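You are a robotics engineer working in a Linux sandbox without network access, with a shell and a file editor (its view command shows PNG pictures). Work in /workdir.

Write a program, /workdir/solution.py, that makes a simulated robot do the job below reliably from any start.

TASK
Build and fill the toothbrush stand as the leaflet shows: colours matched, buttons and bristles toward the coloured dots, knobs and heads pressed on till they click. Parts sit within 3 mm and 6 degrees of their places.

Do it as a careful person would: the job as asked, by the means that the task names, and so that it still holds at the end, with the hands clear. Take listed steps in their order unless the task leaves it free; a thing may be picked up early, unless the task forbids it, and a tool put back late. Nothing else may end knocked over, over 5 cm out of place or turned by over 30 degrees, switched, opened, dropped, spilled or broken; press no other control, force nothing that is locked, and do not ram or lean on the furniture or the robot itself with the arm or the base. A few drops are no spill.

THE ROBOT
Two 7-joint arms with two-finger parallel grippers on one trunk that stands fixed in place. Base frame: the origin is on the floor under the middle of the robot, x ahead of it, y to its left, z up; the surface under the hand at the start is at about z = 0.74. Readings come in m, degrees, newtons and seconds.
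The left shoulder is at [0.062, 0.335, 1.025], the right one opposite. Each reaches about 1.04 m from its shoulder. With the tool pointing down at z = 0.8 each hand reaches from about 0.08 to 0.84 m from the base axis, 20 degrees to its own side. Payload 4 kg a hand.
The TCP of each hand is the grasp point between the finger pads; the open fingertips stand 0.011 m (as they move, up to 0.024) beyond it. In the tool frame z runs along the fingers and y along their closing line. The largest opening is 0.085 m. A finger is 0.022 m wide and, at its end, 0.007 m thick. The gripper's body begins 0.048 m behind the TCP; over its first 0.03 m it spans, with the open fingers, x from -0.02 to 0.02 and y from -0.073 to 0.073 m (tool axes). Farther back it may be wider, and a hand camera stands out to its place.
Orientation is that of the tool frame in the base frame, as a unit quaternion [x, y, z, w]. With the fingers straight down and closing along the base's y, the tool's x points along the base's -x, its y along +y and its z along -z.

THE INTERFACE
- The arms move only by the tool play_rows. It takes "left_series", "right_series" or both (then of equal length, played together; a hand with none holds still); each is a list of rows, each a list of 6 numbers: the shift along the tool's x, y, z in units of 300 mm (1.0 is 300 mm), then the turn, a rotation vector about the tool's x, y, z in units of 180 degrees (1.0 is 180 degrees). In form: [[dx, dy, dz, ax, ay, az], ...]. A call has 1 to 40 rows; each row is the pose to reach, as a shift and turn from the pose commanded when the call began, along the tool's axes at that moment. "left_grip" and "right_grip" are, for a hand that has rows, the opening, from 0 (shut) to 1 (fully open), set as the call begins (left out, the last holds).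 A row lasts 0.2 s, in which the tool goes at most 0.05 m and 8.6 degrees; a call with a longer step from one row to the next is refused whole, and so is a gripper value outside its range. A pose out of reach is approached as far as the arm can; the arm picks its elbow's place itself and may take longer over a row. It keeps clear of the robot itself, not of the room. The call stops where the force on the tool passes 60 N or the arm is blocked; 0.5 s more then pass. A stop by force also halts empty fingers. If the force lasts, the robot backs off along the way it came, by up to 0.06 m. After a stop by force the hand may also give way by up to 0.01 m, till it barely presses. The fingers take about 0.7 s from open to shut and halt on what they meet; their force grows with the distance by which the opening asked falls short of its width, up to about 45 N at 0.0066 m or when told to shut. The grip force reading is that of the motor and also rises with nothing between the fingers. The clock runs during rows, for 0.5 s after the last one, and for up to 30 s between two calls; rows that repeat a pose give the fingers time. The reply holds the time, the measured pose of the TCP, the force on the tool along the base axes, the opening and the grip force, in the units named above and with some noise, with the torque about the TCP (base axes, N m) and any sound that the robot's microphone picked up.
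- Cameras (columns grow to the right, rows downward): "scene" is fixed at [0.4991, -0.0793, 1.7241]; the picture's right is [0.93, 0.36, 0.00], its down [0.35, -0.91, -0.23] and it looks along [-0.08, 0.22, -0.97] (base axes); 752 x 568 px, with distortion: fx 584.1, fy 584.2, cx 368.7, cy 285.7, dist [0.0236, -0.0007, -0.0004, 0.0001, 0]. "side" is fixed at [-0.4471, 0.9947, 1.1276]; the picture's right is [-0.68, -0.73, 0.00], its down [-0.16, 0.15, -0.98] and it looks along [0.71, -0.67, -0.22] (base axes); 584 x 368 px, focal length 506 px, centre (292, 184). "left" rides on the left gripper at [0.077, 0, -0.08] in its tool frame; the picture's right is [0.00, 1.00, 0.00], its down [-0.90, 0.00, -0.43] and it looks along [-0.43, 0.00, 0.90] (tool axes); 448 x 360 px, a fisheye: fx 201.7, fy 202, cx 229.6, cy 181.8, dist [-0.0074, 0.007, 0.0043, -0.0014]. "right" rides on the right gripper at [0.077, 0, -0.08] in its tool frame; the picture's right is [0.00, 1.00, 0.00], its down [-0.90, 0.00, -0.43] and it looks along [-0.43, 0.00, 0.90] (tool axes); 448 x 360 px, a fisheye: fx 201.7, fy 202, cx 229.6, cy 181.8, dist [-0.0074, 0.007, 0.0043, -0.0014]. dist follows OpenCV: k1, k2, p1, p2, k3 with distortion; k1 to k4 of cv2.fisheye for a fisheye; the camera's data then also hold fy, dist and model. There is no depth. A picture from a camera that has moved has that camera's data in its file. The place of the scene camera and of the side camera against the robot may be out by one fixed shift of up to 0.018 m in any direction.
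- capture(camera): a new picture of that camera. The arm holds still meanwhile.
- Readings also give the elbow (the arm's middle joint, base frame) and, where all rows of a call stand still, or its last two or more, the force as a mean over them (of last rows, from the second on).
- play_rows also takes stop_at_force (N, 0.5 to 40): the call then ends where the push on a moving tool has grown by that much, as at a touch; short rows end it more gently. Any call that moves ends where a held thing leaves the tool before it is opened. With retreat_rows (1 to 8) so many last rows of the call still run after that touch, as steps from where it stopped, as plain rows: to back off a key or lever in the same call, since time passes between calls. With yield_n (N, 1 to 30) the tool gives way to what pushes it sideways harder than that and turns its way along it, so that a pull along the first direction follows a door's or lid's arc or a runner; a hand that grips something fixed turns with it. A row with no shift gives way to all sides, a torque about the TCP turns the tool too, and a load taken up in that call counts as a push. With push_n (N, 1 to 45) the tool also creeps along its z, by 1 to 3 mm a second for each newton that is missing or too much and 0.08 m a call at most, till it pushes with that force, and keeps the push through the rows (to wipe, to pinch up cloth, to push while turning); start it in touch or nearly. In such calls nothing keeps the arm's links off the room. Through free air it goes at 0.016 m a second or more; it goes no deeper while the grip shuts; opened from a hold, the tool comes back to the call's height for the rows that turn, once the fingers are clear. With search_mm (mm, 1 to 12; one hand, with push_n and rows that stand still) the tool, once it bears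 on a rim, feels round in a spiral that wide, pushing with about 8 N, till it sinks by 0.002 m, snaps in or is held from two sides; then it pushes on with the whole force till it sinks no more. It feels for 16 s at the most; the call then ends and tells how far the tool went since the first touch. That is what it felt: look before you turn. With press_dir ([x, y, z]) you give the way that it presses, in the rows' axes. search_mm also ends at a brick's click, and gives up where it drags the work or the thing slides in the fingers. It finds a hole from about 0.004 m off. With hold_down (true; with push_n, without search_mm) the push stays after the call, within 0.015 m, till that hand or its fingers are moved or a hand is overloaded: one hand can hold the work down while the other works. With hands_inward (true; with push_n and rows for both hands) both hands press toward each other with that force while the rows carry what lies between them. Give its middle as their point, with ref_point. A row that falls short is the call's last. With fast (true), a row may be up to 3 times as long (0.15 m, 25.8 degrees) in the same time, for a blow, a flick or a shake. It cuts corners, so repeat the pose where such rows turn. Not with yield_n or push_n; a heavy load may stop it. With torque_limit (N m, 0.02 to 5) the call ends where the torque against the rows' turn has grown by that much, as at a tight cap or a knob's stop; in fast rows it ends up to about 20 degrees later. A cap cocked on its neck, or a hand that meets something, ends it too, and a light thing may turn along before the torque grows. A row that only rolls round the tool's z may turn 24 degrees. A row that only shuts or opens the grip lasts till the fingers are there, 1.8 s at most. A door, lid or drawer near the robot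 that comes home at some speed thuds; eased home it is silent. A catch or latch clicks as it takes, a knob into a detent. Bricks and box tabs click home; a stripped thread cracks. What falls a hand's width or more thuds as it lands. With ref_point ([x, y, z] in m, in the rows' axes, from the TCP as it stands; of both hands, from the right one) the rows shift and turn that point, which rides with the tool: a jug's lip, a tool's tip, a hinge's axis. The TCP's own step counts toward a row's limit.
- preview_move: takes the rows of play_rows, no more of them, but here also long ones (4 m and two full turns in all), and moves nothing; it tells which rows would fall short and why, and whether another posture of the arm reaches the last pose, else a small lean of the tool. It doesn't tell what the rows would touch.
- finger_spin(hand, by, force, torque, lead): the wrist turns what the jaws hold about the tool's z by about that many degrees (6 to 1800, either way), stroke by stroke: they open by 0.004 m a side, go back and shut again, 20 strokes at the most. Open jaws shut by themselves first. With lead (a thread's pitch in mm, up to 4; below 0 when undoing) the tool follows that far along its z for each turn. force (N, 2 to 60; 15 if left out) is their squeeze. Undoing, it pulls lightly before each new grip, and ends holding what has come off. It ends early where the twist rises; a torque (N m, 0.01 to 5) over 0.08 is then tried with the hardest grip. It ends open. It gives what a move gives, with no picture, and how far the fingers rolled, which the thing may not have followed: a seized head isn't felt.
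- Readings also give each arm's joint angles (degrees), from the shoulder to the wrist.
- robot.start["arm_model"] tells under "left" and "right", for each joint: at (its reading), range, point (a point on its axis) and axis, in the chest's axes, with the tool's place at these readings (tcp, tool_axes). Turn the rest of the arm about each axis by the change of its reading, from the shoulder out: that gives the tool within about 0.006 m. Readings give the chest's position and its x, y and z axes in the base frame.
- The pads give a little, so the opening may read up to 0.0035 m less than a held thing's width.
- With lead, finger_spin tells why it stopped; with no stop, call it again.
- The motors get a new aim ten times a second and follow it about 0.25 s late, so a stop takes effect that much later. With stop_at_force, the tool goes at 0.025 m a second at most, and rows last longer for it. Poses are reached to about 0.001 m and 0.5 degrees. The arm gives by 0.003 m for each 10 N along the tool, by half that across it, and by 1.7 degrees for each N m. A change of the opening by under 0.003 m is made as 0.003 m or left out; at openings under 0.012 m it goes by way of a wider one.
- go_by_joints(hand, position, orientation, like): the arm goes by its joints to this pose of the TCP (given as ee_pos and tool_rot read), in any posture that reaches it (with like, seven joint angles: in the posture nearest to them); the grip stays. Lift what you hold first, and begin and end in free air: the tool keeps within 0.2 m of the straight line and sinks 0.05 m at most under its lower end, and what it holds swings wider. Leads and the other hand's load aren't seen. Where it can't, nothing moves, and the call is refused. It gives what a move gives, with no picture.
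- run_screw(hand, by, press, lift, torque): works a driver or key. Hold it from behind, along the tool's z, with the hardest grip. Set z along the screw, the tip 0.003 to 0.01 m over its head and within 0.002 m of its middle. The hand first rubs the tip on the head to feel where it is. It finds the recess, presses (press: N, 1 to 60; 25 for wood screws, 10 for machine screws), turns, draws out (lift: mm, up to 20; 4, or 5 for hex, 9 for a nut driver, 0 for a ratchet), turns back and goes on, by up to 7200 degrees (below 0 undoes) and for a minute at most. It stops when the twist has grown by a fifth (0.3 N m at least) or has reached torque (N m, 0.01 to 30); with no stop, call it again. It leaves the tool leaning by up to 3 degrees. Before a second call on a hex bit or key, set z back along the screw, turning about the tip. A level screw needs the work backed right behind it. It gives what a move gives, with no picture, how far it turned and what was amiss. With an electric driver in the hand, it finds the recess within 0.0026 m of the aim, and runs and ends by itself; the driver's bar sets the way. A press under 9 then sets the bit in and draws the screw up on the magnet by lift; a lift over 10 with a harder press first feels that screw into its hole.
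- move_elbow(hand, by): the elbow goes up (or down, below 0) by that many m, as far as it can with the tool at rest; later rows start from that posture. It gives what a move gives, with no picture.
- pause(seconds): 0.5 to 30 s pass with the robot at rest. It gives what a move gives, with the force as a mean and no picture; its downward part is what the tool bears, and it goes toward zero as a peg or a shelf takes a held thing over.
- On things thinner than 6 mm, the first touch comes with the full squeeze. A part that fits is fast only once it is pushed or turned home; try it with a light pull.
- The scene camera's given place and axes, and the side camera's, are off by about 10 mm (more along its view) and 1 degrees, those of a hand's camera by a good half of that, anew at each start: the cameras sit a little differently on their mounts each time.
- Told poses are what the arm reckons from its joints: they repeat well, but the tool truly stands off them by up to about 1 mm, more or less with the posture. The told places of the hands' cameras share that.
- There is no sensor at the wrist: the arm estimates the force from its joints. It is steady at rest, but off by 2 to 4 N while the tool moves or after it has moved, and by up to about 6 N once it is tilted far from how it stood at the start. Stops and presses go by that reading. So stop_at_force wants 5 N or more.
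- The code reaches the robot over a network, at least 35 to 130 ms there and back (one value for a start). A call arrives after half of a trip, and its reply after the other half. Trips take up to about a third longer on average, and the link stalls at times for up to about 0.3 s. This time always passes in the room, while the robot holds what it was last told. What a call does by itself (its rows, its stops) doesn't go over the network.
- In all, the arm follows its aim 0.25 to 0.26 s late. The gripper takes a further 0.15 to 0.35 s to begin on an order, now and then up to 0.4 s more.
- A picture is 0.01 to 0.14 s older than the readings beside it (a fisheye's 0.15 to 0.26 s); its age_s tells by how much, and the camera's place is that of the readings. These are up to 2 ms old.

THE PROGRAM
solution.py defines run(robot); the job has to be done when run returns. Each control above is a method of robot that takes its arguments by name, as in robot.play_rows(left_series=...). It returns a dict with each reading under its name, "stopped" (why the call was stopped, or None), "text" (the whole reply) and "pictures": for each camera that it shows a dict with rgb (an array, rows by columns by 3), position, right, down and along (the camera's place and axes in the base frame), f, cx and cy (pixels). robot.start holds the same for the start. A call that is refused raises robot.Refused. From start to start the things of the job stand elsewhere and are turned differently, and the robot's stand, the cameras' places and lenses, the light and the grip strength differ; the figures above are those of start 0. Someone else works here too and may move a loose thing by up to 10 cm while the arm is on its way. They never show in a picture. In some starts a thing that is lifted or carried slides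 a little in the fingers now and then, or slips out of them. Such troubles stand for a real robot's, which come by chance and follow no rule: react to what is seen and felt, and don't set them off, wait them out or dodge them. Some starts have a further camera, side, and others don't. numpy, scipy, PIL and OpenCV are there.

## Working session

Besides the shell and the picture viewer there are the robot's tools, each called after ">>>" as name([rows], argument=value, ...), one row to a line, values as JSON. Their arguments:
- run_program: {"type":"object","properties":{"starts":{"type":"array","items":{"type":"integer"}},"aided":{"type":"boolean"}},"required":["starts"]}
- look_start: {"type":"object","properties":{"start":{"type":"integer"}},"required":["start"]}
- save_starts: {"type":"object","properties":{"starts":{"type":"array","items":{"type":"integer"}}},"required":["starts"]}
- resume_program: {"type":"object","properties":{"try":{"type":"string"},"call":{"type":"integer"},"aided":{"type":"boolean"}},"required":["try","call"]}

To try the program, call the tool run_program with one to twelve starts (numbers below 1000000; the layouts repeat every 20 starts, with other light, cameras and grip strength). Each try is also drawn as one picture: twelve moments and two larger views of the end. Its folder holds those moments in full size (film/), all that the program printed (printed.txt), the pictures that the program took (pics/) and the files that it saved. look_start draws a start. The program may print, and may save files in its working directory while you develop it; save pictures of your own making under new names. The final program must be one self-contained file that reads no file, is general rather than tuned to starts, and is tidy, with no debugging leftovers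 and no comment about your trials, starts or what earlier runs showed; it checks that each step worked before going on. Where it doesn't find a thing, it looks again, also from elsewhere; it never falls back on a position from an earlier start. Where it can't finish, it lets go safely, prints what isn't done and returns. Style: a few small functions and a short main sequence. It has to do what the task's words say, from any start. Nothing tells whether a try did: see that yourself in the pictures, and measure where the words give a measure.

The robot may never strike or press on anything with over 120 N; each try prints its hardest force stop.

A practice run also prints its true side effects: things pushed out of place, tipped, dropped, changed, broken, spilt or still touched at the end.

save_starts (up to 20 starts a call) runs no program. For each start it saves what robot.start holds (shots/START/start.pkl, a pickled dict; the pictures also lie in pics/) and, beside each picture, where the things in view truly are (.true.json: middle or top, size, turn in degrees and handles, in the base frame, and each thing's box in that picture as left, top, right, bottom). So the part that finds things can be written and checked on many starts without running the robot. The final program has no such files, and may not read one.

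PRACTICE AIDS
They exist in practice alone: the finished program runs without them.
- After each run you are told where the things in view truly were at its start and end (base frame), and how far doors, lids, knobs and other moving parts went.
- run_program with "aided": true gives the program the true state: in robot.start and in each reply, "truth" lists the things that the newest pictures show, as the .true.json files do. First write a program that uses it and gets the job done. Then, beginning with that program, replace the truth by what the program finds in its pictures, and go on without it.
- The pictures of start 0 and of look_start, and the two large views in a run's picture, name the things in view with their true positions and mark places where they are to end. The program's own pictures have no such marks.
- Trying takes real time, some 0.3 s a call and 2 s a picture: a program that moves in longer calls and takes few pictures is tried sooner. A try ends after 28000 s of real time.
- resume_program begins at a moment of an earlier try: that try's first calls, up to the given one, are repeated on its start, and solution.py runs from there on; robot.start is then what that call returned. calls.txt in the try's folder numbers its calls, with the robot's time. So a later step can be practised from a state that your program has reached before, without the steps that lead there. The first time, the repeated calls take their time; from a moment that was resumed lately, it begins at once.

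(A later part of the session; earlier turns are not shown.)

```bash
cd /workdir; cat src/a_head.py src/d_parts.py
```

```text
"""Build and fill the toothbrush stand, guided by the two hand cameras."""
import itertools
from collections import namedtuple
from contextlib import contextmanager

import cv2
import numpy as np
from numpy.linalg import inv, norm
from scipy.optimize import least_squares
from scipy.spatial import cKDTree
from scipy.spatial.transform import Rotation

MM = 1e-3
TABLE = 0.74
UP = np.array([0.0, 0.0, 1.0])
STANDING, ORIGIN = np.eye(4), np.zeros((1, 3))
COLOURS = ("red", "green", "blue", "purple")
# Middle and half width of each hue in degrees, and its least saturation.
HUES = {"red": (2, 20, 0.3), "wood": (36, 13, 0.2), "yellow": (52, 9, 0.45), "green": (118, 42, 0.2),
        "teal": (178, 25, 0.25), "blue": (222, 22, 0.25), "purple": (270, 28, 0.2)}


class Trouble(Exception):
    """A step did not work."""


class Lost(Trouble):
    """A part is nowhere to be seen."""


class Blocked(Trouble):
    """No hand can take a part to where it is to go."""


# ------------------------------------------------------------------ geometry
# A pose is a 4 x 4 matrix. Angles are in degrees.

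def wrap(angle, period=360):
    return (angle + period / 2) % period - period / 2


def unit(v):
    return v / (norm(v, axis=-1, keepdims=True) + 1e-12)


def bearing(v):
    return np.degrees(np.arctan2(v[1], v[0]))


def rigid(position, rotation):
    pose = np.eye(4)
    pose[:3, :3], pose[:3, 3] = rotation.as_matrix(), position
    return pose


def upright(position=(0, 0, 0), yaw=0):
    return rigid(position, Rotation.from_euler("z", yaw, degrees=True))


def raised(pose, by):
    return upright(by * UP) @ pose


def nudged(pose, x, pivot):
    """The pose after a shift x[:3] and a turn x[3:] in the axes of the pivot."""
    return pivot @ rigid(x[:3], Rotation.from_rotvec(x[3:], degrees=True)) @ inv(pivot) @ pose


def variants(pose, pivot, *ranges):
    """The pose after each mix of these shifts (mm) and turns in the axes of the pivot, and the mixes."""
    mixes = np.array(list(itertools.product(*ranges)), float)
    steps = np.tile(np.eye(4), (len(mixes), 1, 1))
    steps[:, :3, :3], steps[:, :3, 3] = Rotation.from_rotvec(mixes[:, 3:], degrees=True).as_matrix(), mixes[:, :3] * MM
    return pivot @ steps @ inv(pivot) @ pose, mixes


def apply(pose, points):
    return points @ pose[:3, :3].T + pose[:3, 3]


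def spot_of(pose):
    return pose[:3, 3]


def yaw_of(pose):
    return bearing(pose[:3, 0])


def tilt_of(pose):
    """0 for a thing that stands, 90 for one that leans or lies and 180 for one that is upside down."""
    return 0 if pose[2, 2] > 0.97 else 90 if pose[2, 2] > -0.5 else 180


def lies(pose):
    return abs(pose[2, 2]) < 0.5


def chunks(rows, most=8000):
    return np.array_split(rows, len(rows) // most + 1)


def grid(middle, half, step):
    x, y = (np.linspace(-h, h, round(2 * h / step) + 1) for h in np.broadcast_to(half, 2))
    return np.stack(np.broadcast_arrays(x[:, None], y, 0.0), -1).reshape(-1, 3) + middle


# ------------------------------------------------------------------ the parts
# Each in its own frame, in mm: origin in the middle of its foot, z up, its face toward -x.
#
# steps: its bulk as (radius, height) pairs. rest, rack: the heights of its foot and of its rack at the start.
# pinch, depth: the pads take it at that height, so far beyond the TCP. width: between the pads.
# grips: the hand's yaws that suit it. period: the turn after which it is as good as before.
# seat: the height of its foot over the base's top. lead: how far above the seat it first meets the stand.
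# slack: so near to its seat it is surely on its way in.

Kind = namedtuple("Kind", "steps rest rack pinch depth width grips period seat lead slack")
ANY = range(-180, 180, 15)
KINDS = {
    "cup": Kind([(19, 22)], 0, 0, 17.5, 19, 38, ANY, 15, -10, 10, 5),
    "post": Kind([(14, 82), (6, 104)], 4, 14, 67, 9, 22, (-180, -90, 0, 90), 90, -10, 10, 5),
    "rail": Kind([(147, 10)], 0, 0, 7, 19, 44, (-90, 90), 180, 72, 22, 5),
    "knob": Kind([(13, 21)], 0, 0, 13, 18, 26, ANY, 15, 82, 12, 7),
    "handle": Kind([(13, 118), (11, 133), (8, 141), (2, 158)], 4, 26, 106, 16, 26, range(-40, 41, 10), 360, -5.5, 88, 5),
    "head": Kind([(10, 75)], 9, 8, 68, 4, 13.5, (0, 180), 360, 134.5, 18, 11),
    "beaker": Kind([(28, 72)], 0, 0, 70, 8, 55, ANY, 15, -10, 10, 5),
    "timer": Kind([(15, 80)], 0, 0, 74, -4, 30, ANY, 15, -10, 10, 5),
    "tube": Kind([(20, 110)], 0, 0, 105, -7, 35, (0, 180), 360, -10, 10, 5),
}
TIGHT_GRIPS = {"handle": (-150, -120, -90, -65, 65, 90, 120, 150, 180), "head": (-90, 90)}  # for lack of room
LEANS = range(-40, 41, 8)
FALLEN_LEANS = [side * lean for lean in (20, 45, 50, 65, 85, 95, 115, 135, 158) for side in (-1, 1)] + [180]

# The cones that it is made of, the main one first: a colour (None for its own), and the radius and height at each end.
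PROFILES = {
    "cup": [(None, 18.3, 0, 19, 22)],
    "post": [("wood", 11, 12, 11, 82), ("wood", 6, 84, 6, 104)],
    "rail": [("wood", 5, 0, 5, 10)],
    "knob": [("pale", 13, 0, 13, 19)],
    "handle": [(None, 12.7, 14, 11.7, 132), (None, 12.4, 0, 12.4, 7), ("pale", 10.6, 132, 8, 140), ("pale", 2.2, 145, 2.2, 157)],
    "head": [(None, 7, 0, 3.3, 50), ("pale", 6.5, 60, 6.5, 73)],
    "beaker": [("pale", 24.9, 0, 27.5, 72)],
    "timer": [("yellow", 14.8, 0, 14.8, 12), ("yellow", 14.8, 68, 14.8, 80)],
    "tube": [("teal", 13.6, 0, 13.6, 19), ("pale", 17, 65, 20.3, 110)],
}


class Part:
    def __init__(self, name, colour=None):
        self.name, self.colour, self.kind = name, colour, KINDS[name]
        self.length, self.opening = self.kind.steps[-1][1], (self.kind.width + (12 if self.kind.rack else 18)) * MM
        self.pose = self.site = self.hold = None  # hold: its pose in the frame of the hand that has it
        self.placed, self.loose, self.tried = False, name in ("knob", "head"), []

    def __str__(self):
        return f"{self.colour} {self.name}" if self.colour else self.name

    def grip(self, yaw=0, lean=0, height=None):
        """The hand's pose in its frame when it takes it at that height. A head is thicker toward its bristles."""
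        middle = np.array([-2.8 * (self.name == "head" and yaw % 180 == 90), 0, height or self.kind.pinch]) * MM
        return hand_pose([*middle, yaw, lean, 0]) @ upright([0, 0, -self.kind.depth * MM])

    def grips(self, fallen):
        """Its grips as (yaw, lean, height). Leaning past a right angle, the hand takes the foot; square to it, any spot."""
        if not fallen or self.name == "rail":
            return list(itertools.product((*self.kind.grips, *TIGHT_GRIPS.get(self.name, ())), LEANS, [self.kind.pinch]))
        ends = [(lean, self.kind.pinch if abs(lean) < 90 else self.length - self.kind.pinch) for lean in FALLEN_LEANS]
        sides = itertools.product((-110, -90, -70, 70, 90, 110), np.linspace(0.2, 0.8, self.length // 25 + 1) * self.length)
        return [(yaw, *grip) for grip in (*ends, *sides) for yaw in ANY]

    def bulk(self, pose=None):
        """Points on its upper surface and round its foot."""
        pose = self.pose if pose is None else pose
        if self.name == "rail":
            return apply(pose, grid([0, 0, 10], (22, 145), 10) * MM)
        steps = [(self.kind.steps[0][0], 0), *self.kind.steps]
        return posed(np.vstack([ring(r * share, h, count=int(4 + r * share)) for r, h in steps for share in (0.4, 1)]), pose)[0]

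    def probes(self):
        colour = self.colour
        return {
            "cup": rod_probes(colour, 14, 24, 3, 19) + end_probes(colour, 14, 24, 22) + end_probes(colour, -14, -24, 0),
            "post": rod_probes("wood", 5, 18, 62, 78) + rod_probes("wood", 0, 13, 100) + end_probes("wood", 0, 12, 102),
            "rail": ([("wood", (16 * side, y, 10), (30 * side, y, 10)) for y in (-135, -52, 52, 135) for side in (-1, 1)]
                     + [("wood", (x, 139 * side, 10), (x, 153 * side, 10)) for x in (-12, 12) for side in (-1, 1)]
                     + [("wood", (0, y + 26 * np.sign(y), 10), (0, y, 10)) for y in STATIONS]),
            "knob": disc_probes("white", 8, 19, 18) + disc_probes("white", 0, 19, 20, 4),
            "handle": (rod_probes(colour, 7, 18, 45, 65, 85, 105) + rod_probes("white", 5, 14, 137)
                       + [(colour, (-12, y, 124), (0, y, 140)) for y in (-3, 3)]),
            "head": rod_probes(colour, 1, 10, 5, 14, 24) + end_probes(colour, -2, -11, 0) + rod_probes("white", 2, 14, 70),
            "beaker": disc_probes("white", 26, 32, 72, 10) + disc_probes("white", 26, 20, 72, 10),
            "timer": disc_probes("yellow", 10, 21, 80) + end_probes("yellow", -10, -20, 2),
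            "tube": (rod_probes("teal", 8, 19, 8, 30) + end_probes("teal", -9, -19, 1) + rod_probes("white", 0, 27, 70, 95)
                     + [("red", (-13, y, 18), (-9, y, 60)) for y in (-4, 4)]),
        }[self.name]

    def likeness(self, view, poses):
        """How well the picture shows its colours at each of these poses."""
        return contrast(view, self.probes(), poses, self.name != "rail")[0]

    def body(self, eye):
        """The outline that does not depend on the way it faces."""
        return np.vstack({
            "cup": lambda: [ring(19, 22), ring(15.6, 22), arc(eye, 18.3, 0)],
            "post": lambda: [ring(4.6, 104, count=12), flanks(eye, (6, 88), (6, 102))],
            "rail": lambda: [ring(14, 10, (0, y), count=16) for y in STATIONS] + [rectangle(22, 145, 10, 10)],
            "knob": lambda: [arc(eye, 13, 0), arc(eye, -11.3, 19, 10), flanks(eye, (13.2, 0), (13.2, 15))],
            "handle": lambda: [flanks(eye, (12.4, 40), (12.5, 80), (12.75, 105), (10.6, 132)), arc(eye, 10.6, 132),
                               arc(eye, -8, 140), flanks(eye, (2.2, 145), (2.2, 157)), arc(eye, -2.2, 157.3, 3)],
            "head": lambda: [flanks(eye, (6.8, 2), (6, 20), (3.4, 45)), arc(eye, 6.8, 0)],
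            "beaker": lambda: [ring(27.5, 72), ring(24.3, 72), arc(eye, 24.9, 0), flanks(eye, (24.9, 0), (27, 60))],
            "timer": lambda: [ring(14.8, 80), arc(eye, 14.8, 68), arc(eye, 14.8, 12.5), arc(eye, 14.8, 0)],
            "tube": lambda: [arc(eye, 13.6, 0, 14), arc(eye, 13.6, 19), flanks(eye, (13.6, 0), (13.6, 16))],
        }[self.name]())

    def marks(self, eye):
        """The rest of the outline, as far as it is seen from eye: what tells the way it faces, and a held foot."""
        far = -np.sign(eye[0])
        rows = [np.empty((0, 6))]
        if self.name == "post":
            rows += [rectangle(10.5, 10.5, 82, 4)]
            for side in (upright(yaw=yaw) for yaw in range(0, 360, 90)):
                if apply(inv(side), eye)[0] > 14:
                    edges = [line((10.5, y, 12), (10.5, y, 82), 5) for y in (-10.5, 10.5)]
                    edges += [line((10.5, y - 1, 12), (10.5, y + 1, 12), 2) for y in (-8.7, 8.7)]
                    edges += [line((7, -6, 0), (7, 6, 0), 6)] * (self.hold is not None)
                    rows += [np.vstack(edges) @ np.kron(np.eye(2), side[:3, :3].T)]
        if self.name == "handle" and abs(wrap(bearing(eye) - 180)) < 65:
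            rows += [badge(-12.4, 113.5, 5.2, count=12)]
        if self.name == "handle" and self.hold is not None:
            rows += [arc(eye, 12.4, 6.5), arc(eye, 12.4, 13.8), flanks(eye, (12.3, 16), (12.4, 40))]
        if self.name == "head":
            rows += [badge(-11.3, 66.3, 6.5, 90 * -far, 150, 5), badge(4.3, 66.3, 6.5, 90 * far, 150, 5)]
            lean = unit(eye[1:] - [0, 66.3]) @ [[0, 6.5], [-6.5, 0]]
            rows += [line((-11.3, y, 66.3 + z), (4.3, y, 66.3 + z), 5) for y, z in (lean, -lean)]
        if self.name == "tube":
            rows += [line((1.4 * far, -22, 113), (1.4 * far, 22, 113), 12)]
            rows += [line((0, 20.3 * side, 104), (0, 18.5 * side, 78), 4) for side in (-1, 1)]
        return np.vstack(rows)

    def outline(self, eye):
        return np.vstack([self.body(eye), self.marks(eye)])

    def stance(self, tilt, heading=0):
        """Its pose when it rests with that tilt on a level surface, with the middle of its main cone over the origin."""
        _, radius, low, _, high = PROFILES[self.name][0]
        pose = rigid([0, 0, 0], Rotation.from_euler("ZY", [heading, tilt], degrees=True)) @ upright(-(low + high) / 2 * MM * UP)
        return raised(pose, -apply(pose, np.array([(radius, 0, 0), (radius, 0, self.length)]) * MM)[:, 2].min())

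    def pivot(self, pose):
        """A level frame in its middle, with x along it if it lies."""
        return upright(apply(pose, self.length / 2 * MM * UP), bearing(pose[:3, 2 * (tilt_of(pose) == 90)]))

    def fallen_probes(self, tilt):
        """Wood may lie on wood, so edges count too."""
        if self.name == "rail":
            return self.probes() + [("edge", (x, y, 10), (0, y + 26 * np.sign(y), 10)) for y in STATIONS for x in (-22, -14, 14, 22)]
        if self.name == "post":
            return (rod_probes("wood", 7, 20, 25, 65) + rod_probes("wood", 2, 13, 97) + [("wood", (0, 0, 5), (0, 0, -10))]
                    + [("edge", (-11, y, h), (-11, 0, h)) for y in (-11, 11) for h in (20, 38, 56, 74)]
                    + [("edge", (-11, y, end), (-11, y, h)) for y in (-5, 5) for end, h in ((12, 22), (82, 72))])
        probes = [("pink", (0, y, 19), (0, y, 61)) for y in (-3, 0, 3)] * (self.name == "timer")  # its sand
        for colour, r0, h0, r1, h1 in PROFILES[self.name]:
            colour = colour or self.colour
            if tilt == 180:
                return disc_probes(colour, 0.7 * r0, r0 + 6, 0) + disc_probes(colour, 9, 0, 0) * (self.name == "knob")
            for radius, height in np.linspace((r0, h0 + 3), (r1, h1 - 3), 2 + (h1 - h0) // 30):
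                probes += rod_probes(colour, max(radius - 3, radius / 2), radius + 4, height)
            probes += [(colour, (0, 0, h0 + 4), (0, 0, h0 - 4 - r0 / 2)), (colour, (0, 0, h1 - 4), (0, 0, h1 + 4 + r1 / 2))]
        return probes

    def fallen_outline(self, eye):
        if self.name == "rail":
            return self.body(eye)
        rows = []
        if self.name == "post":
            faces = ((-11, -11, 11, 12, 82), (-8, -8, 8, 0, 12))
            rows += [line((x, y0, h), (x, y1, h), 4) for x, y0, y1, h0, h1 in faces for h in (h0, h1)[:1 + (h0 > 0)]]
            rows += [line((x, y, h0), (x, y, h1), 2 + h0 // 2) for x, y0, y1, h0, h1 in faces for y in (y0, y1)]
        for _, r0, h0, r1, h1 in PROFILES[self.name][self.name == "post":]:
            if self.length < 30 and eye[2] < -np.hypot(*eye[:2]):
                return np.vstack([ring(r0, h0), arc(eye, r1, h1)] + [ring(6, 0)] * (self.name == "knob"))
            rows += [arc(eye, r0, h0, 5), arc(eye, r1, h1, 5), flanks(eye, *np.linspace((r0, h0), (r1, h1), 2 + (h1 - h0) // 30))]
        return np.vstack(rows)


def face(views, part, pose):
    """The pose turned to where the part's marks best fit the pictures."""
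    turns = [pose @ upright(yaw=yaw) for yaw in range(0, part.kind.period, 4)]
    if part.name == "handle":
        button = [(part.colour, plain, (-12.4, 0, 113.5)) for plain in ((-11.2, 0, 125), (-12.5, 0, 94))]
        signs = [sum(contrast(view, button, turned[None])[0][0] - 0.2 for view in views
                     if abs(wrap(bearing(spot_of(pose) - view.eye) - yaw_of(turned))) < 60) for turned in turns]
        merits = sum(np.roll(signs, k) * (1 - abs(k) / 10) for k in range(-5, 6))
    else:
        merits = [sum(agreement(view, part.marks(apply(inv(turned), view.eye) / MM), turned[None])[0] for view in views)
                  for turned in turns]
    pose = turns[np.argmax(merits)]
    if part.name == "tube":
        view = max(views, key=lambda v: abs(unit(apply(inv(pose), v.eye))[0]) / norm(v.eye - spot_of(pose)))
        if (apply(inv(pose), view.eye)[0] < 0) != shows_label(view, pose):
            pose = pose @ upright(yaw=180)
    return pose


def shows_label(view, pose):
    """Whether the side of the tube that is toward the camera bears print."""
    side = np.sign(apply(inv(pose), view.eye)[0])
    patch = np.array([[(side * (110 - h) / 6, y, h) for y in range(-9, 10)] for h in range(64, 92, 2)]) * MM
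    light = sample(view.rgb[..., 0], view.project(apply(pose, patch))).mean(1)
    return np.ptp(light - np.linspace(light[0], light[-1], len(light))) > 0.12 * light.max()


def standing(views, part, spots, believed=None, rise=0.1):
    """Where the part may stand at these spots, or about rise mm higher or lower, as (merit, pose) pairs."""
    stances = [STANDING]
    if part.name == "rail":
        spots = spots[rate(views, disc_probes("wood", 6, 45, 10), spots) > 0.15]
        stances = [upright(yaw=yaw) for yaw in range(-90, 90, 3)]
    for guess in best_poses(views, part.probes(), spots, stances, part.name != "rail") + ([] if believed is None else [believed]):
        scores = [part.likeness(view, guess[None])[0] for view in views]
        best = [views[k] for k in np.argsort(scores)[-3:]]
        pose, support = fit_pose(best, part.body, guess, (3, 3, rise, 0.05, 0.05, 3 if part.name == "rail" else 0.01))
        for _ in range(2 * (part.name in ("post", "handle", "head", "tube"))):
            pose, support = fit_pose(best, part.outline, face(best, part, pose), (2, 2, rise, 0.05, 0.05, 5))
        if support > 0.55 and max(scores) > 0.1:
            yield support + 0.5 * np.mean(np.sort(scores)[-3:]) - 10 * abs(pose[2, 3] - guess[2, 3]), pose


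def fallen_guesses(views, part, spots):
    """Rough poses in which the part may lie, lean or stand upside down at these spots."""
    colour, radius, low, _, high = PROFILES[part.name][0]
    choices = [(90, range(first, first + 90, 5)) for first in range(0, 360, 90)]
    choices += [(180, [0])] if part.length < 30 else [(25, range(0, 360, 20)), (50, range(0, 360, 12))]
    for tilt, headings in [(0, range(-90, 90, 3))] if part.name == "rail" else choices:
        height = apply(part.stance(tilt), (low + high) / 2 * MM * UP)[2] / MM
        blob = disc_probes(colour or part.colour, 0, 90 if colour == "wood" else radius + 12, height)
        probes, stances = part.fallen_probes(tilt), [part.stance(tilt, heading) for heading in headings]
        for guess in best_poses(views, probes, spots[rate(views, blob, spots) > 0.2], stances, colour != "wood"):
            for steps in np.outer([1, 0.4], range(-2, 3)):
                poses, _ = variants(guess, part.pivot(guess), 5 * steps, 3 * steps, 6 * steps, [0] if tilt == 90 else 5 * steps,
                                    12 * steps, 3 * steps if tilt in (0, 90) else [0])
                guess = poses[rate(views, probes, ORIGIN, poses, colour != "wood").argmax()]
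            yield guess


def fallen(views, part, guesses):
    """Those of the guesses that the pictures bear out, as (merit, pose) pairs; in doubt a part is taken to stand."""
    for guess in guesses:
        free = 4 if len(views) > 1 else 0.3
        pose, support = fit_pose(views, part.fallen_outline, guess, (3, 3, free, 0.05 if lies(guess) else free, free, 4), part.pivot(guess))
        score = rate(views, part.fallen_probes(tilt_of(guess)), ORIGIN, pose, part.name not in ("post", "rail"))[0]
        if support > 0.5 and score > 0.35:
            yield support + 0.5 * score - 0.05, pose


def likeliest(choices):
    return max(choices, key=lambda choice: choice[0], default=(0, None))[1]
```

```bash
cd /workdir; cat src/e_arm.py; cat dev.py
```

```text
# ------------------------------------------------------------------ the arms
# An aim is the TCP's place and its yaw, lean and roll from pointing straight down.

DOWN = Rotation.from_quat([0, 1, 0, 0])
PARK_JOINTS = [-12.5, 2, 0, 94.5, 0, 83.5, 122.5]
JOINT_GIVE = np.array([1.13e-3, 1.13e-3, 1.13e-3, 1.7e-3, 0, 0, 0])  # rad for each N m
UPPER_ARM, FOREARM, WRIST_BEND = 0.421, 0.315, 115
SPANS = (0.245, 0.728)  # from the shoulder to the wrist
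ERROR_MOST = np.array([0.008, 0.008, 0.008, 1, 1, 1])
LOOSE_TOP, HIGH = TABLE + 0.115, TABLE + 0.32


def hand_pose(aim):
    return rigid(aim[:3], Rotation.from_euler("ZYX", aim[3:], degrees=True) * DOWN)


def wrist_of(hand):
    return spot_of(hand) - 0.309 * hand[:3, 2]


def headroom(spots, tops, hang, reach=0.1):
    """For each spot the TCP's height at which the hand, and what hangs from it, clear everything."""
    away = np.maximum(norm(spots[:, None, :2] - tops[:, :2], axis=2) - reach, 0)
    return np.maximum((tops[:, 2] - 2 * away).max(1), LOOSE_TOP) + 0.015 + hang


def clearance(hand, opening, points):
    """The least distance between the hand's bulk and the points."""
    x0, x1, _, y1, z0, z1 = hand_boxes(opening).T
    x, y, z = apply(inv(hand), points).T[..., None] / MM
    outside = np.maximum([np.maximum(x0 - x, x - x1), abs(y) - y1, np.maximum(z0 - z, z - z1)], 0)
    return norm(outside, axis=0).min(initial=100) * MM


class Arm:
    def __init__(self, robot, side):
        self.robot, self.side, self.sign = robot, side, 1 if side == "left" else -1
        self.shoulder = np.array([0.06, 0.33 * self.sign, 1.025])
        self.home = np.array([0.38, 0.4 * self.sign, 1.1, 70 * self.sign, 0, 0])
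        self.reply, self.aim, self.calls = robot.start, self.home, 0
        self.aim = self.aim_for(self.pose())
        self.mount, self.gains, self.clicked, self.border = np.zeros(6), None, False, np.inf

    def reading(self, name):
        return self.reply[f"{self.side}_{name}"]

    def pose(self):
        return rigid(self.reading("ee_pos"), Rotation.from_quat(self.reading("tool_rot")))

    def holds(self):
        return self.reading("width") > 0.006 and self.reading("grasp_force") > 4

    def aim_for(self, hand):
        """The aim for a pose, with the yaw that lies within the wrist's range."""
        angles = (Rotation.from_matrix(hand[:3, :3]) * DOWN).as_euler("ZYX", degrees=True)
        middle = 0.9 * (bearing(wrist_of(hand) - self.shoulder) + 180 * self.sign) + 0.1 * self.aim[3]
        return np.r_[spot_of(hand), middle + wrap(angles[0] - middle), angles[1:]]

    def leeway(self, hand):
        """About how far the hand can go from this pose: toward the shoulder, away from it and to the arm's own side."""
        wrist = wrist_of(hand) - self.shoulder
        span = norm(wrist)
        slope = np.arcsin(wrist[2] / span) - np.arccos(np.clip((span ** 2 + FOREARM ** 2 - UPPER_ARM ** 2) / (2 * span * FOREARM), -1, 1))
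        bend = np.degrees(np.arccos((np.cos(slope) * unit(wrist * [1, 1, 0]) + np.sin(slope) * UP) @ hand[:3, 2]))
        return (min(span - SPANS[0], norm(wrist[:2]) - 0.15, 0.003 * (bend - 10)),
                min(SPANS[1] - span, 0.003 * (WRIST_BEND - bend)), self.border - self.sign * wrist_of(hand)[1])

    def within_reach(self, aim):
        """The aim, shifted and turned as far as it takes for the arm to get there with ease."""
        aim = np.array(aim, float)
        for _ in range(3):
            away = (wrist_of(hand_pose(aim)) - self.shoulder)[:2]
            outward, inward, across = np.maximum(0.015 - np.array(self.leeway(hand_pose(aim))), 0)
            aim[:2] += unit(away) * (outward - inward) - [0, self.sign * across]
            aim[3] = np.clip(aim[3], *(bearing(away) + 180 * self.sign + np.array([-165, 165])))
        return aim

    def error(self):
        error = self.aim_for(self.pose()) - self.aim
        return np.r_[error[:3], wrap(error[3:])]

    def order(self, control, **arguments):
        try:
            return getattr(self.robot, control)(**arguments)
        except self.robot.Refused as refusal:
            raise Trouble(f"{control} is refused: {refusal}") from refusal

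    def play(self, waypoints, opening=None, **options):
        """Go through the waypoints. Rows count from the commanded pose, so its estimate is kept up to date."""
        aims = []
        for a, b in zip([self.aim, *waypoints], waypoints):
            count = int(max(norm(b[:3] - a[:3]) / 0.04, norm(b[3:] - a[3:]) / 7.5)) + 1
            aims += list(np.linspace(a, b, count + 1)[1:])
        if opening is not None:
            options[f"{self.side}_grip"] = min(1.0, opening / 0.085)
        for chunk in chunks(aims, 22):
            steps = [inv(hand_pose(self.aim)) @ hand_pose(aim) for aim in chunk]
            rows = [[*spot_of(step) / 0.3, *Rotation.from_matrix(step[:3, :3]).as_rotvec() / np.pi] for step in steps]
            self.reply, self.aim = self.order("play_rows", **{f"{self.side}_series": rows}, **options), chunk[-1]
            self.clicked |= "snap" in self.reply["text"]
            if self.reply["stopped"] or "out of reach" in self.reply["text"]:
                self.aim, self.calls = self.aim + self.error(), 1
                if "left the tool" in self.reply["text"] and opening is None:
                    raise Trouble("it slipped out of the fingers")
                return
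            if not options:
                self.calls += 1
                self.aim = self.aim + max(0.15, 1 / self.calls) * np.clip(self.error(), -ERROR_MOST, ERROR_MOST)

    def go(self, *waypoints):
        """Move through free air."""
        self.play(waypoints)
        if self.reply["stopped"] or norm(spot_of(self.pose()) - waypoints[-1][:3]) > 0.008:
            raise Trouble(f"the {self.side} hand did not arrive: {self.reply['stopped'] or 'out of reach'}")

    def travel(self, hand, tops, hang=0.026, reach=0.1):
        """Go up, over everything on the way, and down to the pose; the way bends to stay within reach."""
        start, end = self.aim, self.aim_for(hand)
        reach += np.interp(max(abs(start[4]), abs(end[4])), [25, 45], [0, 0.07])
        path = np.linspace(start, end, int(max(norm(end[:2] - start[:2]) / 0.035, abs(end[3] - start[3]) / 30)) + 2)
        for _ in range(5):
            path = np.array([path[0], *map(self.within_reach, path[1:-1]), path[-1]])
            heights = np.maximum(headroom(path, tops, hang, reach), path[:, 2])
            path[:, 2] = np.minimum(np.maximum.accumulate(heights), np.maximum.accumulate(heights[::-1])[::-1])
        self.go(*path, end)

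    def rise(self, height):
        self.play([np.r_[self.aim[:2], max(self.aim[2], height), self.aim[3:]]])

    def feel(self, hand, step=0.005):
        """Go slowly toward the pose until something is touched; returns by how much the hand stays above it."""
        end = self.aim_for(hand)
        self.play(np.linspace(self.aim, end, int(norm(end[:3] - self.aim[:3]) / step) + 2)[1:], stop_at_force=7)
        return self.pose()[2, 3] - hand[2, 3]

    def grip(self, opening):
        self.play([self.aim], opening)

    def give(self):
        """How the TCP shifts and turns for each newton that pushes it up."""
        model = self.robot.start["arm_model"][self.side]
        frame, axes, points = np.eye(4), [], []
        for axis, point, angle in zip(model["axis"], model["point"], np.subtract(self.reading("joint angles"), model["at"])):
            axes.append(frame[:3, :3] @ axis)
            points.append(apply(frame, np.array(point)))
            frame = frame @ nudged(np.eye(4), np.r_[0, 0, 0, np.multiply(axis, angle)], upright(point))
        jacobian = np.hstack([np.cross(axes, apply(frame, np.array(model["tcp"])) - points), axes]).T
        give = (jacobian * JOINT_GIVE) @ jacobian[2] + [0, 0, 0.3e-3, 0, 0, 0]
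        return np.r_[give[:3], np.degrees(give[3:])]

    def press(self, most):
        """Press straight down, harder and harder, until something clicks. The aim leans against the arm's give."""
        start, give = self.pose(), self.give()
        for force in [*range(10, most + 1, 5), 0]:
            if force == 0 or not self.clicked:
                hand = raised(start, self.pose()[2, 3] - start[2, 3])
                self.play([self.aim_for(nudged(hand, -give * force, upright(spot_of(hand))))], stop_at_force=40)

    def park(self):
        """Rise, go to the arm's own side and straighten its posture."""
        self.rise(HIGH)
        orientation = Rotation.from_matrix(hand_pose(self.home)[:3, :3]).as_quat()
        self.reply = self.order("go_by_joints", hand=self.side, position=list(self.home[:3]),
                                orientation=list(orientation), like=PARK_JOINTS)
        self.aim, self.calls = self.home, 3

    def look(self):
        self.reply = self.robot.pause(seconds=0.5)
        picture = self.robot.capture(camera=self.side)["pictures"][self.side]
        if self.gains is None:
            self.gains = white_balance(picture)
        return View(picture, self.mount, self.gains, self.pose(), self.reading("width"))

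    def look_from(self, x, y, z, yaw=0, lean=0):
        """Take a picture from there; the yaw counts toward the arm's own side and grows if the wrist needs it."""
        least = self.sign * bearing([x, y] - self.shoulder[:2]) + 20
        self.play([np.array([x, y, z, self.sign * max(yaw, least), lean, 0])])
        return self.look()

    def strain(self, hand, opening, points, height):
        """How awkward a pose and the rise from it to that height are; infinite where they cannot be done."""
        x, y, _ = wrist_of(hand)
        others = self.sign * hand[1, 3] + 0.24, self.sign * y + 0.3, x - 0.1, np.hypot(x, y) - 0.22  # other arm and trunk
        room = min(*self.leeway(hand), *self.leeway(raised(hand, height - hand[2, 3])), *others)
        gap = clearance(hand, opening, points) if room > 0 else 0
        if gap < 0.001:
            return np.inf
        twist = abs(wrap(yaw_of(hand) + 180 - bearing(wrist_of(hand) - self.shoulder)))
        least = np.interp(hand[2, 2], [-0.85, -0.7], [20, 80])
        return 0.02 / min(room + 0.003, 0.08) + 0.02 / min(gap, 0.02) + max(0, least - twist) / 5 + 8 * abs(hand[2, 1])


"""Development wrapper: logs calls, fits and pictures of main.py"""
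import sys,pickle,time,traceback,numpy as np
import main as M
np.set_printoptions(suppress=True,precision=1,linewidth=220)
LOG=[];VIEWS=[];EV=[];STATE={'clock':0,'n':0,'truth':None}
def log(*a): LOG.append('%4d %4.0f '%(STATE['n'],STATE['clock'])+' '.join(str(x) for x in a))
def ps(p):
    if p is None: return 'None'
    t=M.Rotation.from_matrix(p[:3,:3]).as_euler('ZYX',degrees=True); return f'{p[:3,3]*1e3}{t}'
def vid(v): return getattr(v,'id',-1)
class Proxy:
    def __init__(s,r): s._r=r; s.start=r.start; s.Refused=r.Refused
    def __getattr__(s,n):
        f=getattr(s._r,n)
        def g(**k):
            try: r=f(**k)
            except s.Refused as e: log('REFUSED',n,e); raise
            STATE['n']+=1; STATE['clock']=r.get('clock',STATE['clock'])
            if n=='capture': STATE['pic']=dict(r['pictures'][k['camera']]); STATE['truth']=r.get('truth')
            else:
                h='left' if 'left_series' in k or k.get('hand')=='left' else 'right' if 'right_series' in k or k.get('hand')=='right' else None
                ex=[x[:110] for x in r['text'].split('\n') if not x.startswith(('left_','right_','chest','clock','head pan')) and 'joints allow' not in x]
                ex=[x.replace('the force on the tool changed by as much as was asked','TOUCH').split('; the comm')[0] for x in ex]
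                if h: log('   ',h[0],n[:4],{a:(round(b,3) if np.isscalar(b) else '') for a,b in k.items() if not a.endswith('series') and a not in('hand','position','orientation','like')} or '',np.array(r[h+'_ee_pos'])*1e3,'F',np.array(r[h+'_wrist_force']),'w%.1f g%.0f'%(r[h+'_width']*1e3,r[h+'_grasp_force']),'q3467',np.array(r[h+'_joint angles'])[[2,3,5,6]].round(),ex or '')
                elif ex: log('    pause',ex)
            return r
        return g
def hook(owner,name,after,before=None):
    if not hasattr(owner,name): return
    f=getattr(owner,name)
    def g(*a,**k):
        if before: before(*a,**k)
        try: r=f(*a,**k)
        except M.Trouble as e:
            if not getattr(e,'seen',0): e.seen=1; log('TROUBLE in',name,e); (name=='approach' and isinstance(e,M.Blocked)) or NOTES.append('%s@%d:%s'%(STATE.get('part'),STATE['n'],str(e)[:22]))
            raise
        if after: after(r,*a,**k)
        return r
    setattr(owner,name,g)
NOTES=[]
def onlook(v,arm): v.id=len(VIEWS); VIEWS.append((arm.side,STATE['pic'],arm.gains,v.hand,arm.reading('width'),STATE['truth'])); log('  view',v.id,arm.side)
def onfit(r,views,outline,guess,spread,pivot=None,**k):
    fr=sys._getframe(2)
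    if 'share' in fr.f_locals and fr.f_locals.get('doubt',0)>.1: return
    nm=str(getattr(outline,'__self__','marks'))+'.'+outline.__name__
    piv=guess if pivot is None else pivot; d=M.inv(piv)@r[0]@M.inv(guess)@piv
    EV.append((nm,[vid(v) for v in views],guess,r[0],r[1],sys._getframe(2).f_code.co_name))
    log('  fit',sys._getframe(2).f_code.co_name,nm,[vid(v) for v in views],'sup %.2f'%r[1],'d',d[:3,3]*1e3,M.Rotation.from_matrix(d[:3,:3]).as_rotvec(degrees=True),'->',r[0][:3,3]*1e3,'%.1f'%M.yaw_of(r[0]))
def onplan(r,b,part,source,goal=None):
    if r is None: return
    else: log('  plan',part,r.arm.side,'grip',r.arm.aim_for(source@r.grip)[3:5].round(),'key',r.yaw,r.lean,'turn %.0f'%r.turn,'tilt',M.tilt_of(source),'>',goal is not None and (M.tilt_of(goal),(goal[:3,3]*1e3).round()))#)
def oninstall(b,part,*a):
    if not part.placed: STATE['part']=str(part); log('=====',part,ps(part.pose))
def onbench(r,b,*a): STATE['bench']=b
hook(M.Arm,'look',onlook); hook(M,'fit_pose',onfit); hook(M.Bench,'plan',onplan); hook(M,'install',None,oninstall); hook(M.Bench,'__init__',onbench)
hook(M,'calibrate',lambda r,*a:r and log('calib',r[0][:3]*1e3,r[0][3:],ps(r[1])))
def oninsert(r,*a):
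    k=(STATE['n']-STATE['n0'])//2
    if STATE['feels']>1: NOTES.append('%s@%d:%dpecks'%(STATE.get('part'),STATE['n'],STATE['feels']))
hook(M,'insert',oninsert,lambda *a:STATE.update(n0=STATE['n'],feels=0))
hook(M.Arm,'feel',lambda r,*a:(STATE.update(feels=STATE.get('feels',0)+1),log('  gap %.1f'%(r*1e3))))
BASES={}
hook(M,'calibrate',lambda r,*a:r and BASES.update({('left','right')[len(BASES)%2]:r[1]}))
def onhand(r,view,part):
    hold=part.hold
    d=r@M.inv(hold); piv=M.upright([0,0,part.kind.depth*1e-3]); d=M.inv(piv)@d@piv; a=M.Rotation.from_matrix(d[:3,:3]).as_rotvec(degrees=True)
    log('  inhand',d[:3,3]*1e3,a); EV.append((str(part)+'.outline',[vid(view)],view.hand@hold,view.hand@r,1,'inhand'))
    if M.norm(d[:3,3])>.003 or M.norm(a[:2])>3: NOTES.append('%s@%d:slid'%(part,STATE['n']))
hook(M,'seen_in_hand',onhand)
for n in ('approach','take','put','click','inspect','move','relocate','seen_in_hand','hover','make_way','set_down'): hook(M,n,None)
hook(M.Bench,'way_out',lambda r,b,part:(log('  wayout',r and (r[0].side,r[0].aim_for(r[1]).round(3)*[1e3,1e3,1e3,1,1,1],r[2]*1e3)),NOTES.append('push' if r else 'nopush')))
hook(M,'set_down',lambda r,b,part,*a:NOTES.append('%s@%d:setdown'%(part,STATE['n'])))
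hook(M.Bench,'search',lambda r,b,part,*a:(log('  search',part,ps(r)),NOTES.append('found%s'%(None if r is None else '%s/%d'%((r[:3,3]*1e3).round().astype(int),M.tilt_of(r))))))
SNAP=[]
def snap(b,part,kind,*a):
    import copy
    SNAP.append(dict(n=STATE['n'],kind=kind,k=b.parts.index(part),args=a,parts=copy.deepcopy([(p.pose,p.site,p.placed) for p in b.parts]),base=b.base,leaflet=b.leaflet,racks=b.racks,border=[x.border for x in b.arms]))
hook(M.Bench,'search',None,lambda b,part,views,*a:snap(b,part,'search',[vid(v) for v in views],*a))
hook(M,'make_way',None,lambda b,part:snap(b,part,'way'))
DROPS=[]
def slipping(arm,rng):
    go=arm.go
    def cut(*w):
        arm.__dict__.pop('go'); P=np.array([arm.aim,*w]); d=np.r_[0,np.cumsum(M.norm(np.diff(P[:,:3],axis=0),axis=1)+1e-6)]
        s=rng.uniform(.045,.1) if rng.random()<.7 else rng.uniform(.1,max(.11,min(.5,d[-1]-.02)))
        at=lambda s:np.array([np.interp(s,d,c) for c in P.T]); e=np.r_[rng.normal(0,.003,2),0,0,rng.normal(0,3),0]
        go(*P[1:][d[1:]<s-.01],at(s)+e); arm.play([at(s+.02)+e],arm.reading('width')+.016); arm.play([at(s+.08)+[0,0,.03,0,0,0]]); arm.grip(0); raise M.Trouble('DROP')
    arm.go=cut
def dropping():
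    """practice only: let chosen parts fall on the way, to exercise the recovery"""
    carry=M.carry; rng=np.random.default_rng(int(1e4*abs(STATE['seed'])))
    def c(bench,part,arm,pose):
        first=not getattr(part,'dropped',0); part.dropped=1
        if first and rng.random()<DROPS[0].get(part.name,0):
            slipping(arm,rng)
        return carry(bench,part,arm,pose)
    M.carry=c
    def run(robot):
        b=M.Bench(robot); b.survey()
        for step in M.STEPS:
            parts=[p for p in b.named(*step) if p.name!='head' or any(h.placed and h.colour==p.colour for h in b.named('handle'))]
            for p in 2*parts: M.install(b,p)
            NOTES.extend('FAILED %s'%p for p in parts if not p.placed)
            if step[0] in('cup','post','rail') and not all(p.placed for p in parts): break
    M.run=run
def run(robot):
    STATE['seed']=robot.start['left_ee_pos'][0]
    if DROPS: dropping()
    t=time.process_time(); M.print=lambda *a:log('PRINT',*a)
    try: M.run(Proxy(robot))
    except Exception: log(traceback.format_exc()); print(traceback.format_exc()[-600:])
    open('log.txt','w').write('\n'.join(LOG)+'\n')
    b=STATE['bench']
    pickle.dump(dict(snap=SNAP,views=VIEWS,ev=EV,mounts={a.side:a.mount for a in b.arms},bases=BASES,parts=[(p.name,p.colour,p.pose,p.placed) for p in b.parts]),open('dev.pkl','wb'))
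    print('cpu %.0f clock %.0f placed %d'%(time.process_time()-t,STATE['clock'],sum(p.placed for p in b.parts)),brief())
def tight():
    """practice only: prefer the grips for tight places"""
    for n in M.TIGHT_GRIPS:
        a=M.KINDS[n].grips; M.KINDS[n]=M.KINDS[n]._replace(grips=M.TIGHT_GRIPS[n]); M.TIGHT_GRIPS[n]=tuple(a)
def toppling(names):
    """practice only: lay parts down before they are installed, to exercise the recovery"""
    install,hands=M.install,M.Part.hands; done=set()
    def lay(b,part,tilt,rng):
        spots=M.grid([.44,0,b.base[2,3]-M.BASE_HEIGHT],(.16,.44),.02); tree=M.cKDTree(b.tops(part)[:,:2]); n=0
        for s in rng.permutation(spots):
            place=M.upright(s)@part.stance(tilt,rng.uniform(0,360))
            if tree.query(part.bulk(place)[:,:2])[0].min()<.03: continue
            n+=1
            if n>25: return log('CANNOT LAY')
            k=len(LOG); ok=b.plan(part,part.pose,place); del LOG[k:]
            if ok: break
        plan=M.approach(b,part,place)
        with M.holding(b,part,plan): M.set_down(b,part,plan.arm,place@M.upright(yaw=plan.turn))
        NOTES[-1:]=['LAID %s %s/%d'%(part,(place[:3,3]*1e3).round().astype(int),tilt)]; log(NOTES[-1])
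        b.look_round(part,place[:3,3]); return True
    def inst(b,part):
        rng=np.random.default_rng(STATE['n']+int(1e4*abs(STATE['seed'])))
        if part.name in names and part.name not in done:
            done.add(part.name); STATE['part']=str(part)
            try:
                M.Part.hands=lambda s,p,f:hands(s,p,True)
                try: ok=lay(b,part,90,rng)
                finally: M.Part.hands=hands
                if ok and part.pose is not None and M.tilt_of(part.pose) and rng.random()<.5: lay(b,part,180 if part.name in('cup','knob') else 90,rng)
            except M.Trouble as e: log('LAYING',e); M.let_go(b.active,part)
            part.tried=[]
        try: install(b,part)
        except M.Trouble:
            if part.name not in('beaker','timer','tube','head','knob'): raise
    M.install=inst
def tipping(names):
    """practice only: tip parts over on a free place before they are installed, to exercise the recovery"""
    install=M.install; done=set()
    def tip(b,part,rng):
        spots=M.grid([.44,0,b.base[2,3]-M.BASE_HEIGHT],(.14,.4),.02); tree=M.cKDTree(b.tops(part)[:,:2]); n=0
        for s in rng.permutation(spots):
            h=rng.uniform(0,360); lying=M.upright(s,h)@M.rigid([0,0,0],M.Rotation.from_euler('y',90,degrees=True))
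            if tree.query(part.bulk(lying)[:,:2])[0].min()<.04: continue
            place=M.upright(s+[0,0,.012],h)@M.rigid([0,0,0],M.Rotation.from_euler('y',TIP.get(part.name,25),degrees=True))
            plan=b.plan(part,part.pose)
            for yaw in range(0,360,30):
                p=place@M.upright(yaw=yaw); hand=p@plan.grip
                if hand[2,2]<-.75 and abs(hand[2,1])<.15 and plan.arm.strain(hand,.05,b.tops(part),1.05)<3: break
            else: continue
            break
        else: return log('CANNOT TIP')
        plan2=M.approach(b,part); p=p@plan.grip@M.inv(plan2.grip) if plan2.arm is plan.arm else None
        if p is None: return log('CANNOT TIP2')
        with M.holding(b,part,plan2):
            arm=plan2.arm; hand=place@M.upright(yaw=yaw)@plan.grip
            arm.travel(M.raised(hand,.03),b.tops(part),M.norm(M.spot_of(part.hold)))
            arm.feel(hand); arm.grip(.07); arm.rise(arm.aim[2]+.04); arm.grip(0); raise M.Trouble('TIPPED %s'%(s*1e3).round())
    def inst(b,part):
        rng=np.random.default_rng(STATE['n']+int(1e4*abs(STATE['seed'])))
        if part.name in names and part.name not in done and (part.name not in('handle','head') or rng.random()<.5):
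            done.add(part.name); STATE['part']=str(part); log('===== TIP',part)
            try: tip(b,part,rng)
            except M.Trouble as e: log('TIPPING',e); NOTES.append(str(e)); M.let_go(b.active,part)
            part.tried=[]
        try: install(b,part)
        except M.Trouble:
            if part.name not in('beaker','timer','tube','head','knob'): raise
    M.install=inst
TIP={'beaker':42}

def brief():
    out=[];last=None
    for n in NOTES:
        if '@' in n:
            p,rest=n.split('@',1); k,msg=rest.split(':',1)
            n=(msg if p==last else '| %s@%s:%s'%(p,k,msg)); last=p
        n=' '.join(n.split()).replace('found','').replace('[ ','[')
        if n not in out[-2:] or n=='setdown': out.append(n)
    return ' '.join(out)[:1500]

def gallery(names,build=()):
    """practice only: let parts fall on their way and record the pictures of the search, without recovery"""
    def run(robot):
        b=M.Bench(robot); b.survey(); left=dict(names)
        for part in b.parts:
            if part.name in build: M.install(b,part)
            rng=np.random.default_rng(STATE['n']+int(1e4*abs(STATE['seed'])))
            if left.get(part.name,0)<=0: continue
            left[part.name]-=1; STATE['part']=str(part); log('===== DROP',part)
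            try:
                plan=M.approach(b,part); arm=plan.arm
                with M.holding(b,part,plan):
                    slipping(arm,rng); M.put(b,part,plan)
            except M.Trouble as e:
                log('PRINT',e); b.active.__dict__.pop('go',None); NOTES[:]=[n for n in NOTES if 'DROP' not in n]
                if M.norm(b.active.reading('joint angles')[2])>45: b.active.park()
    M.run=run
```

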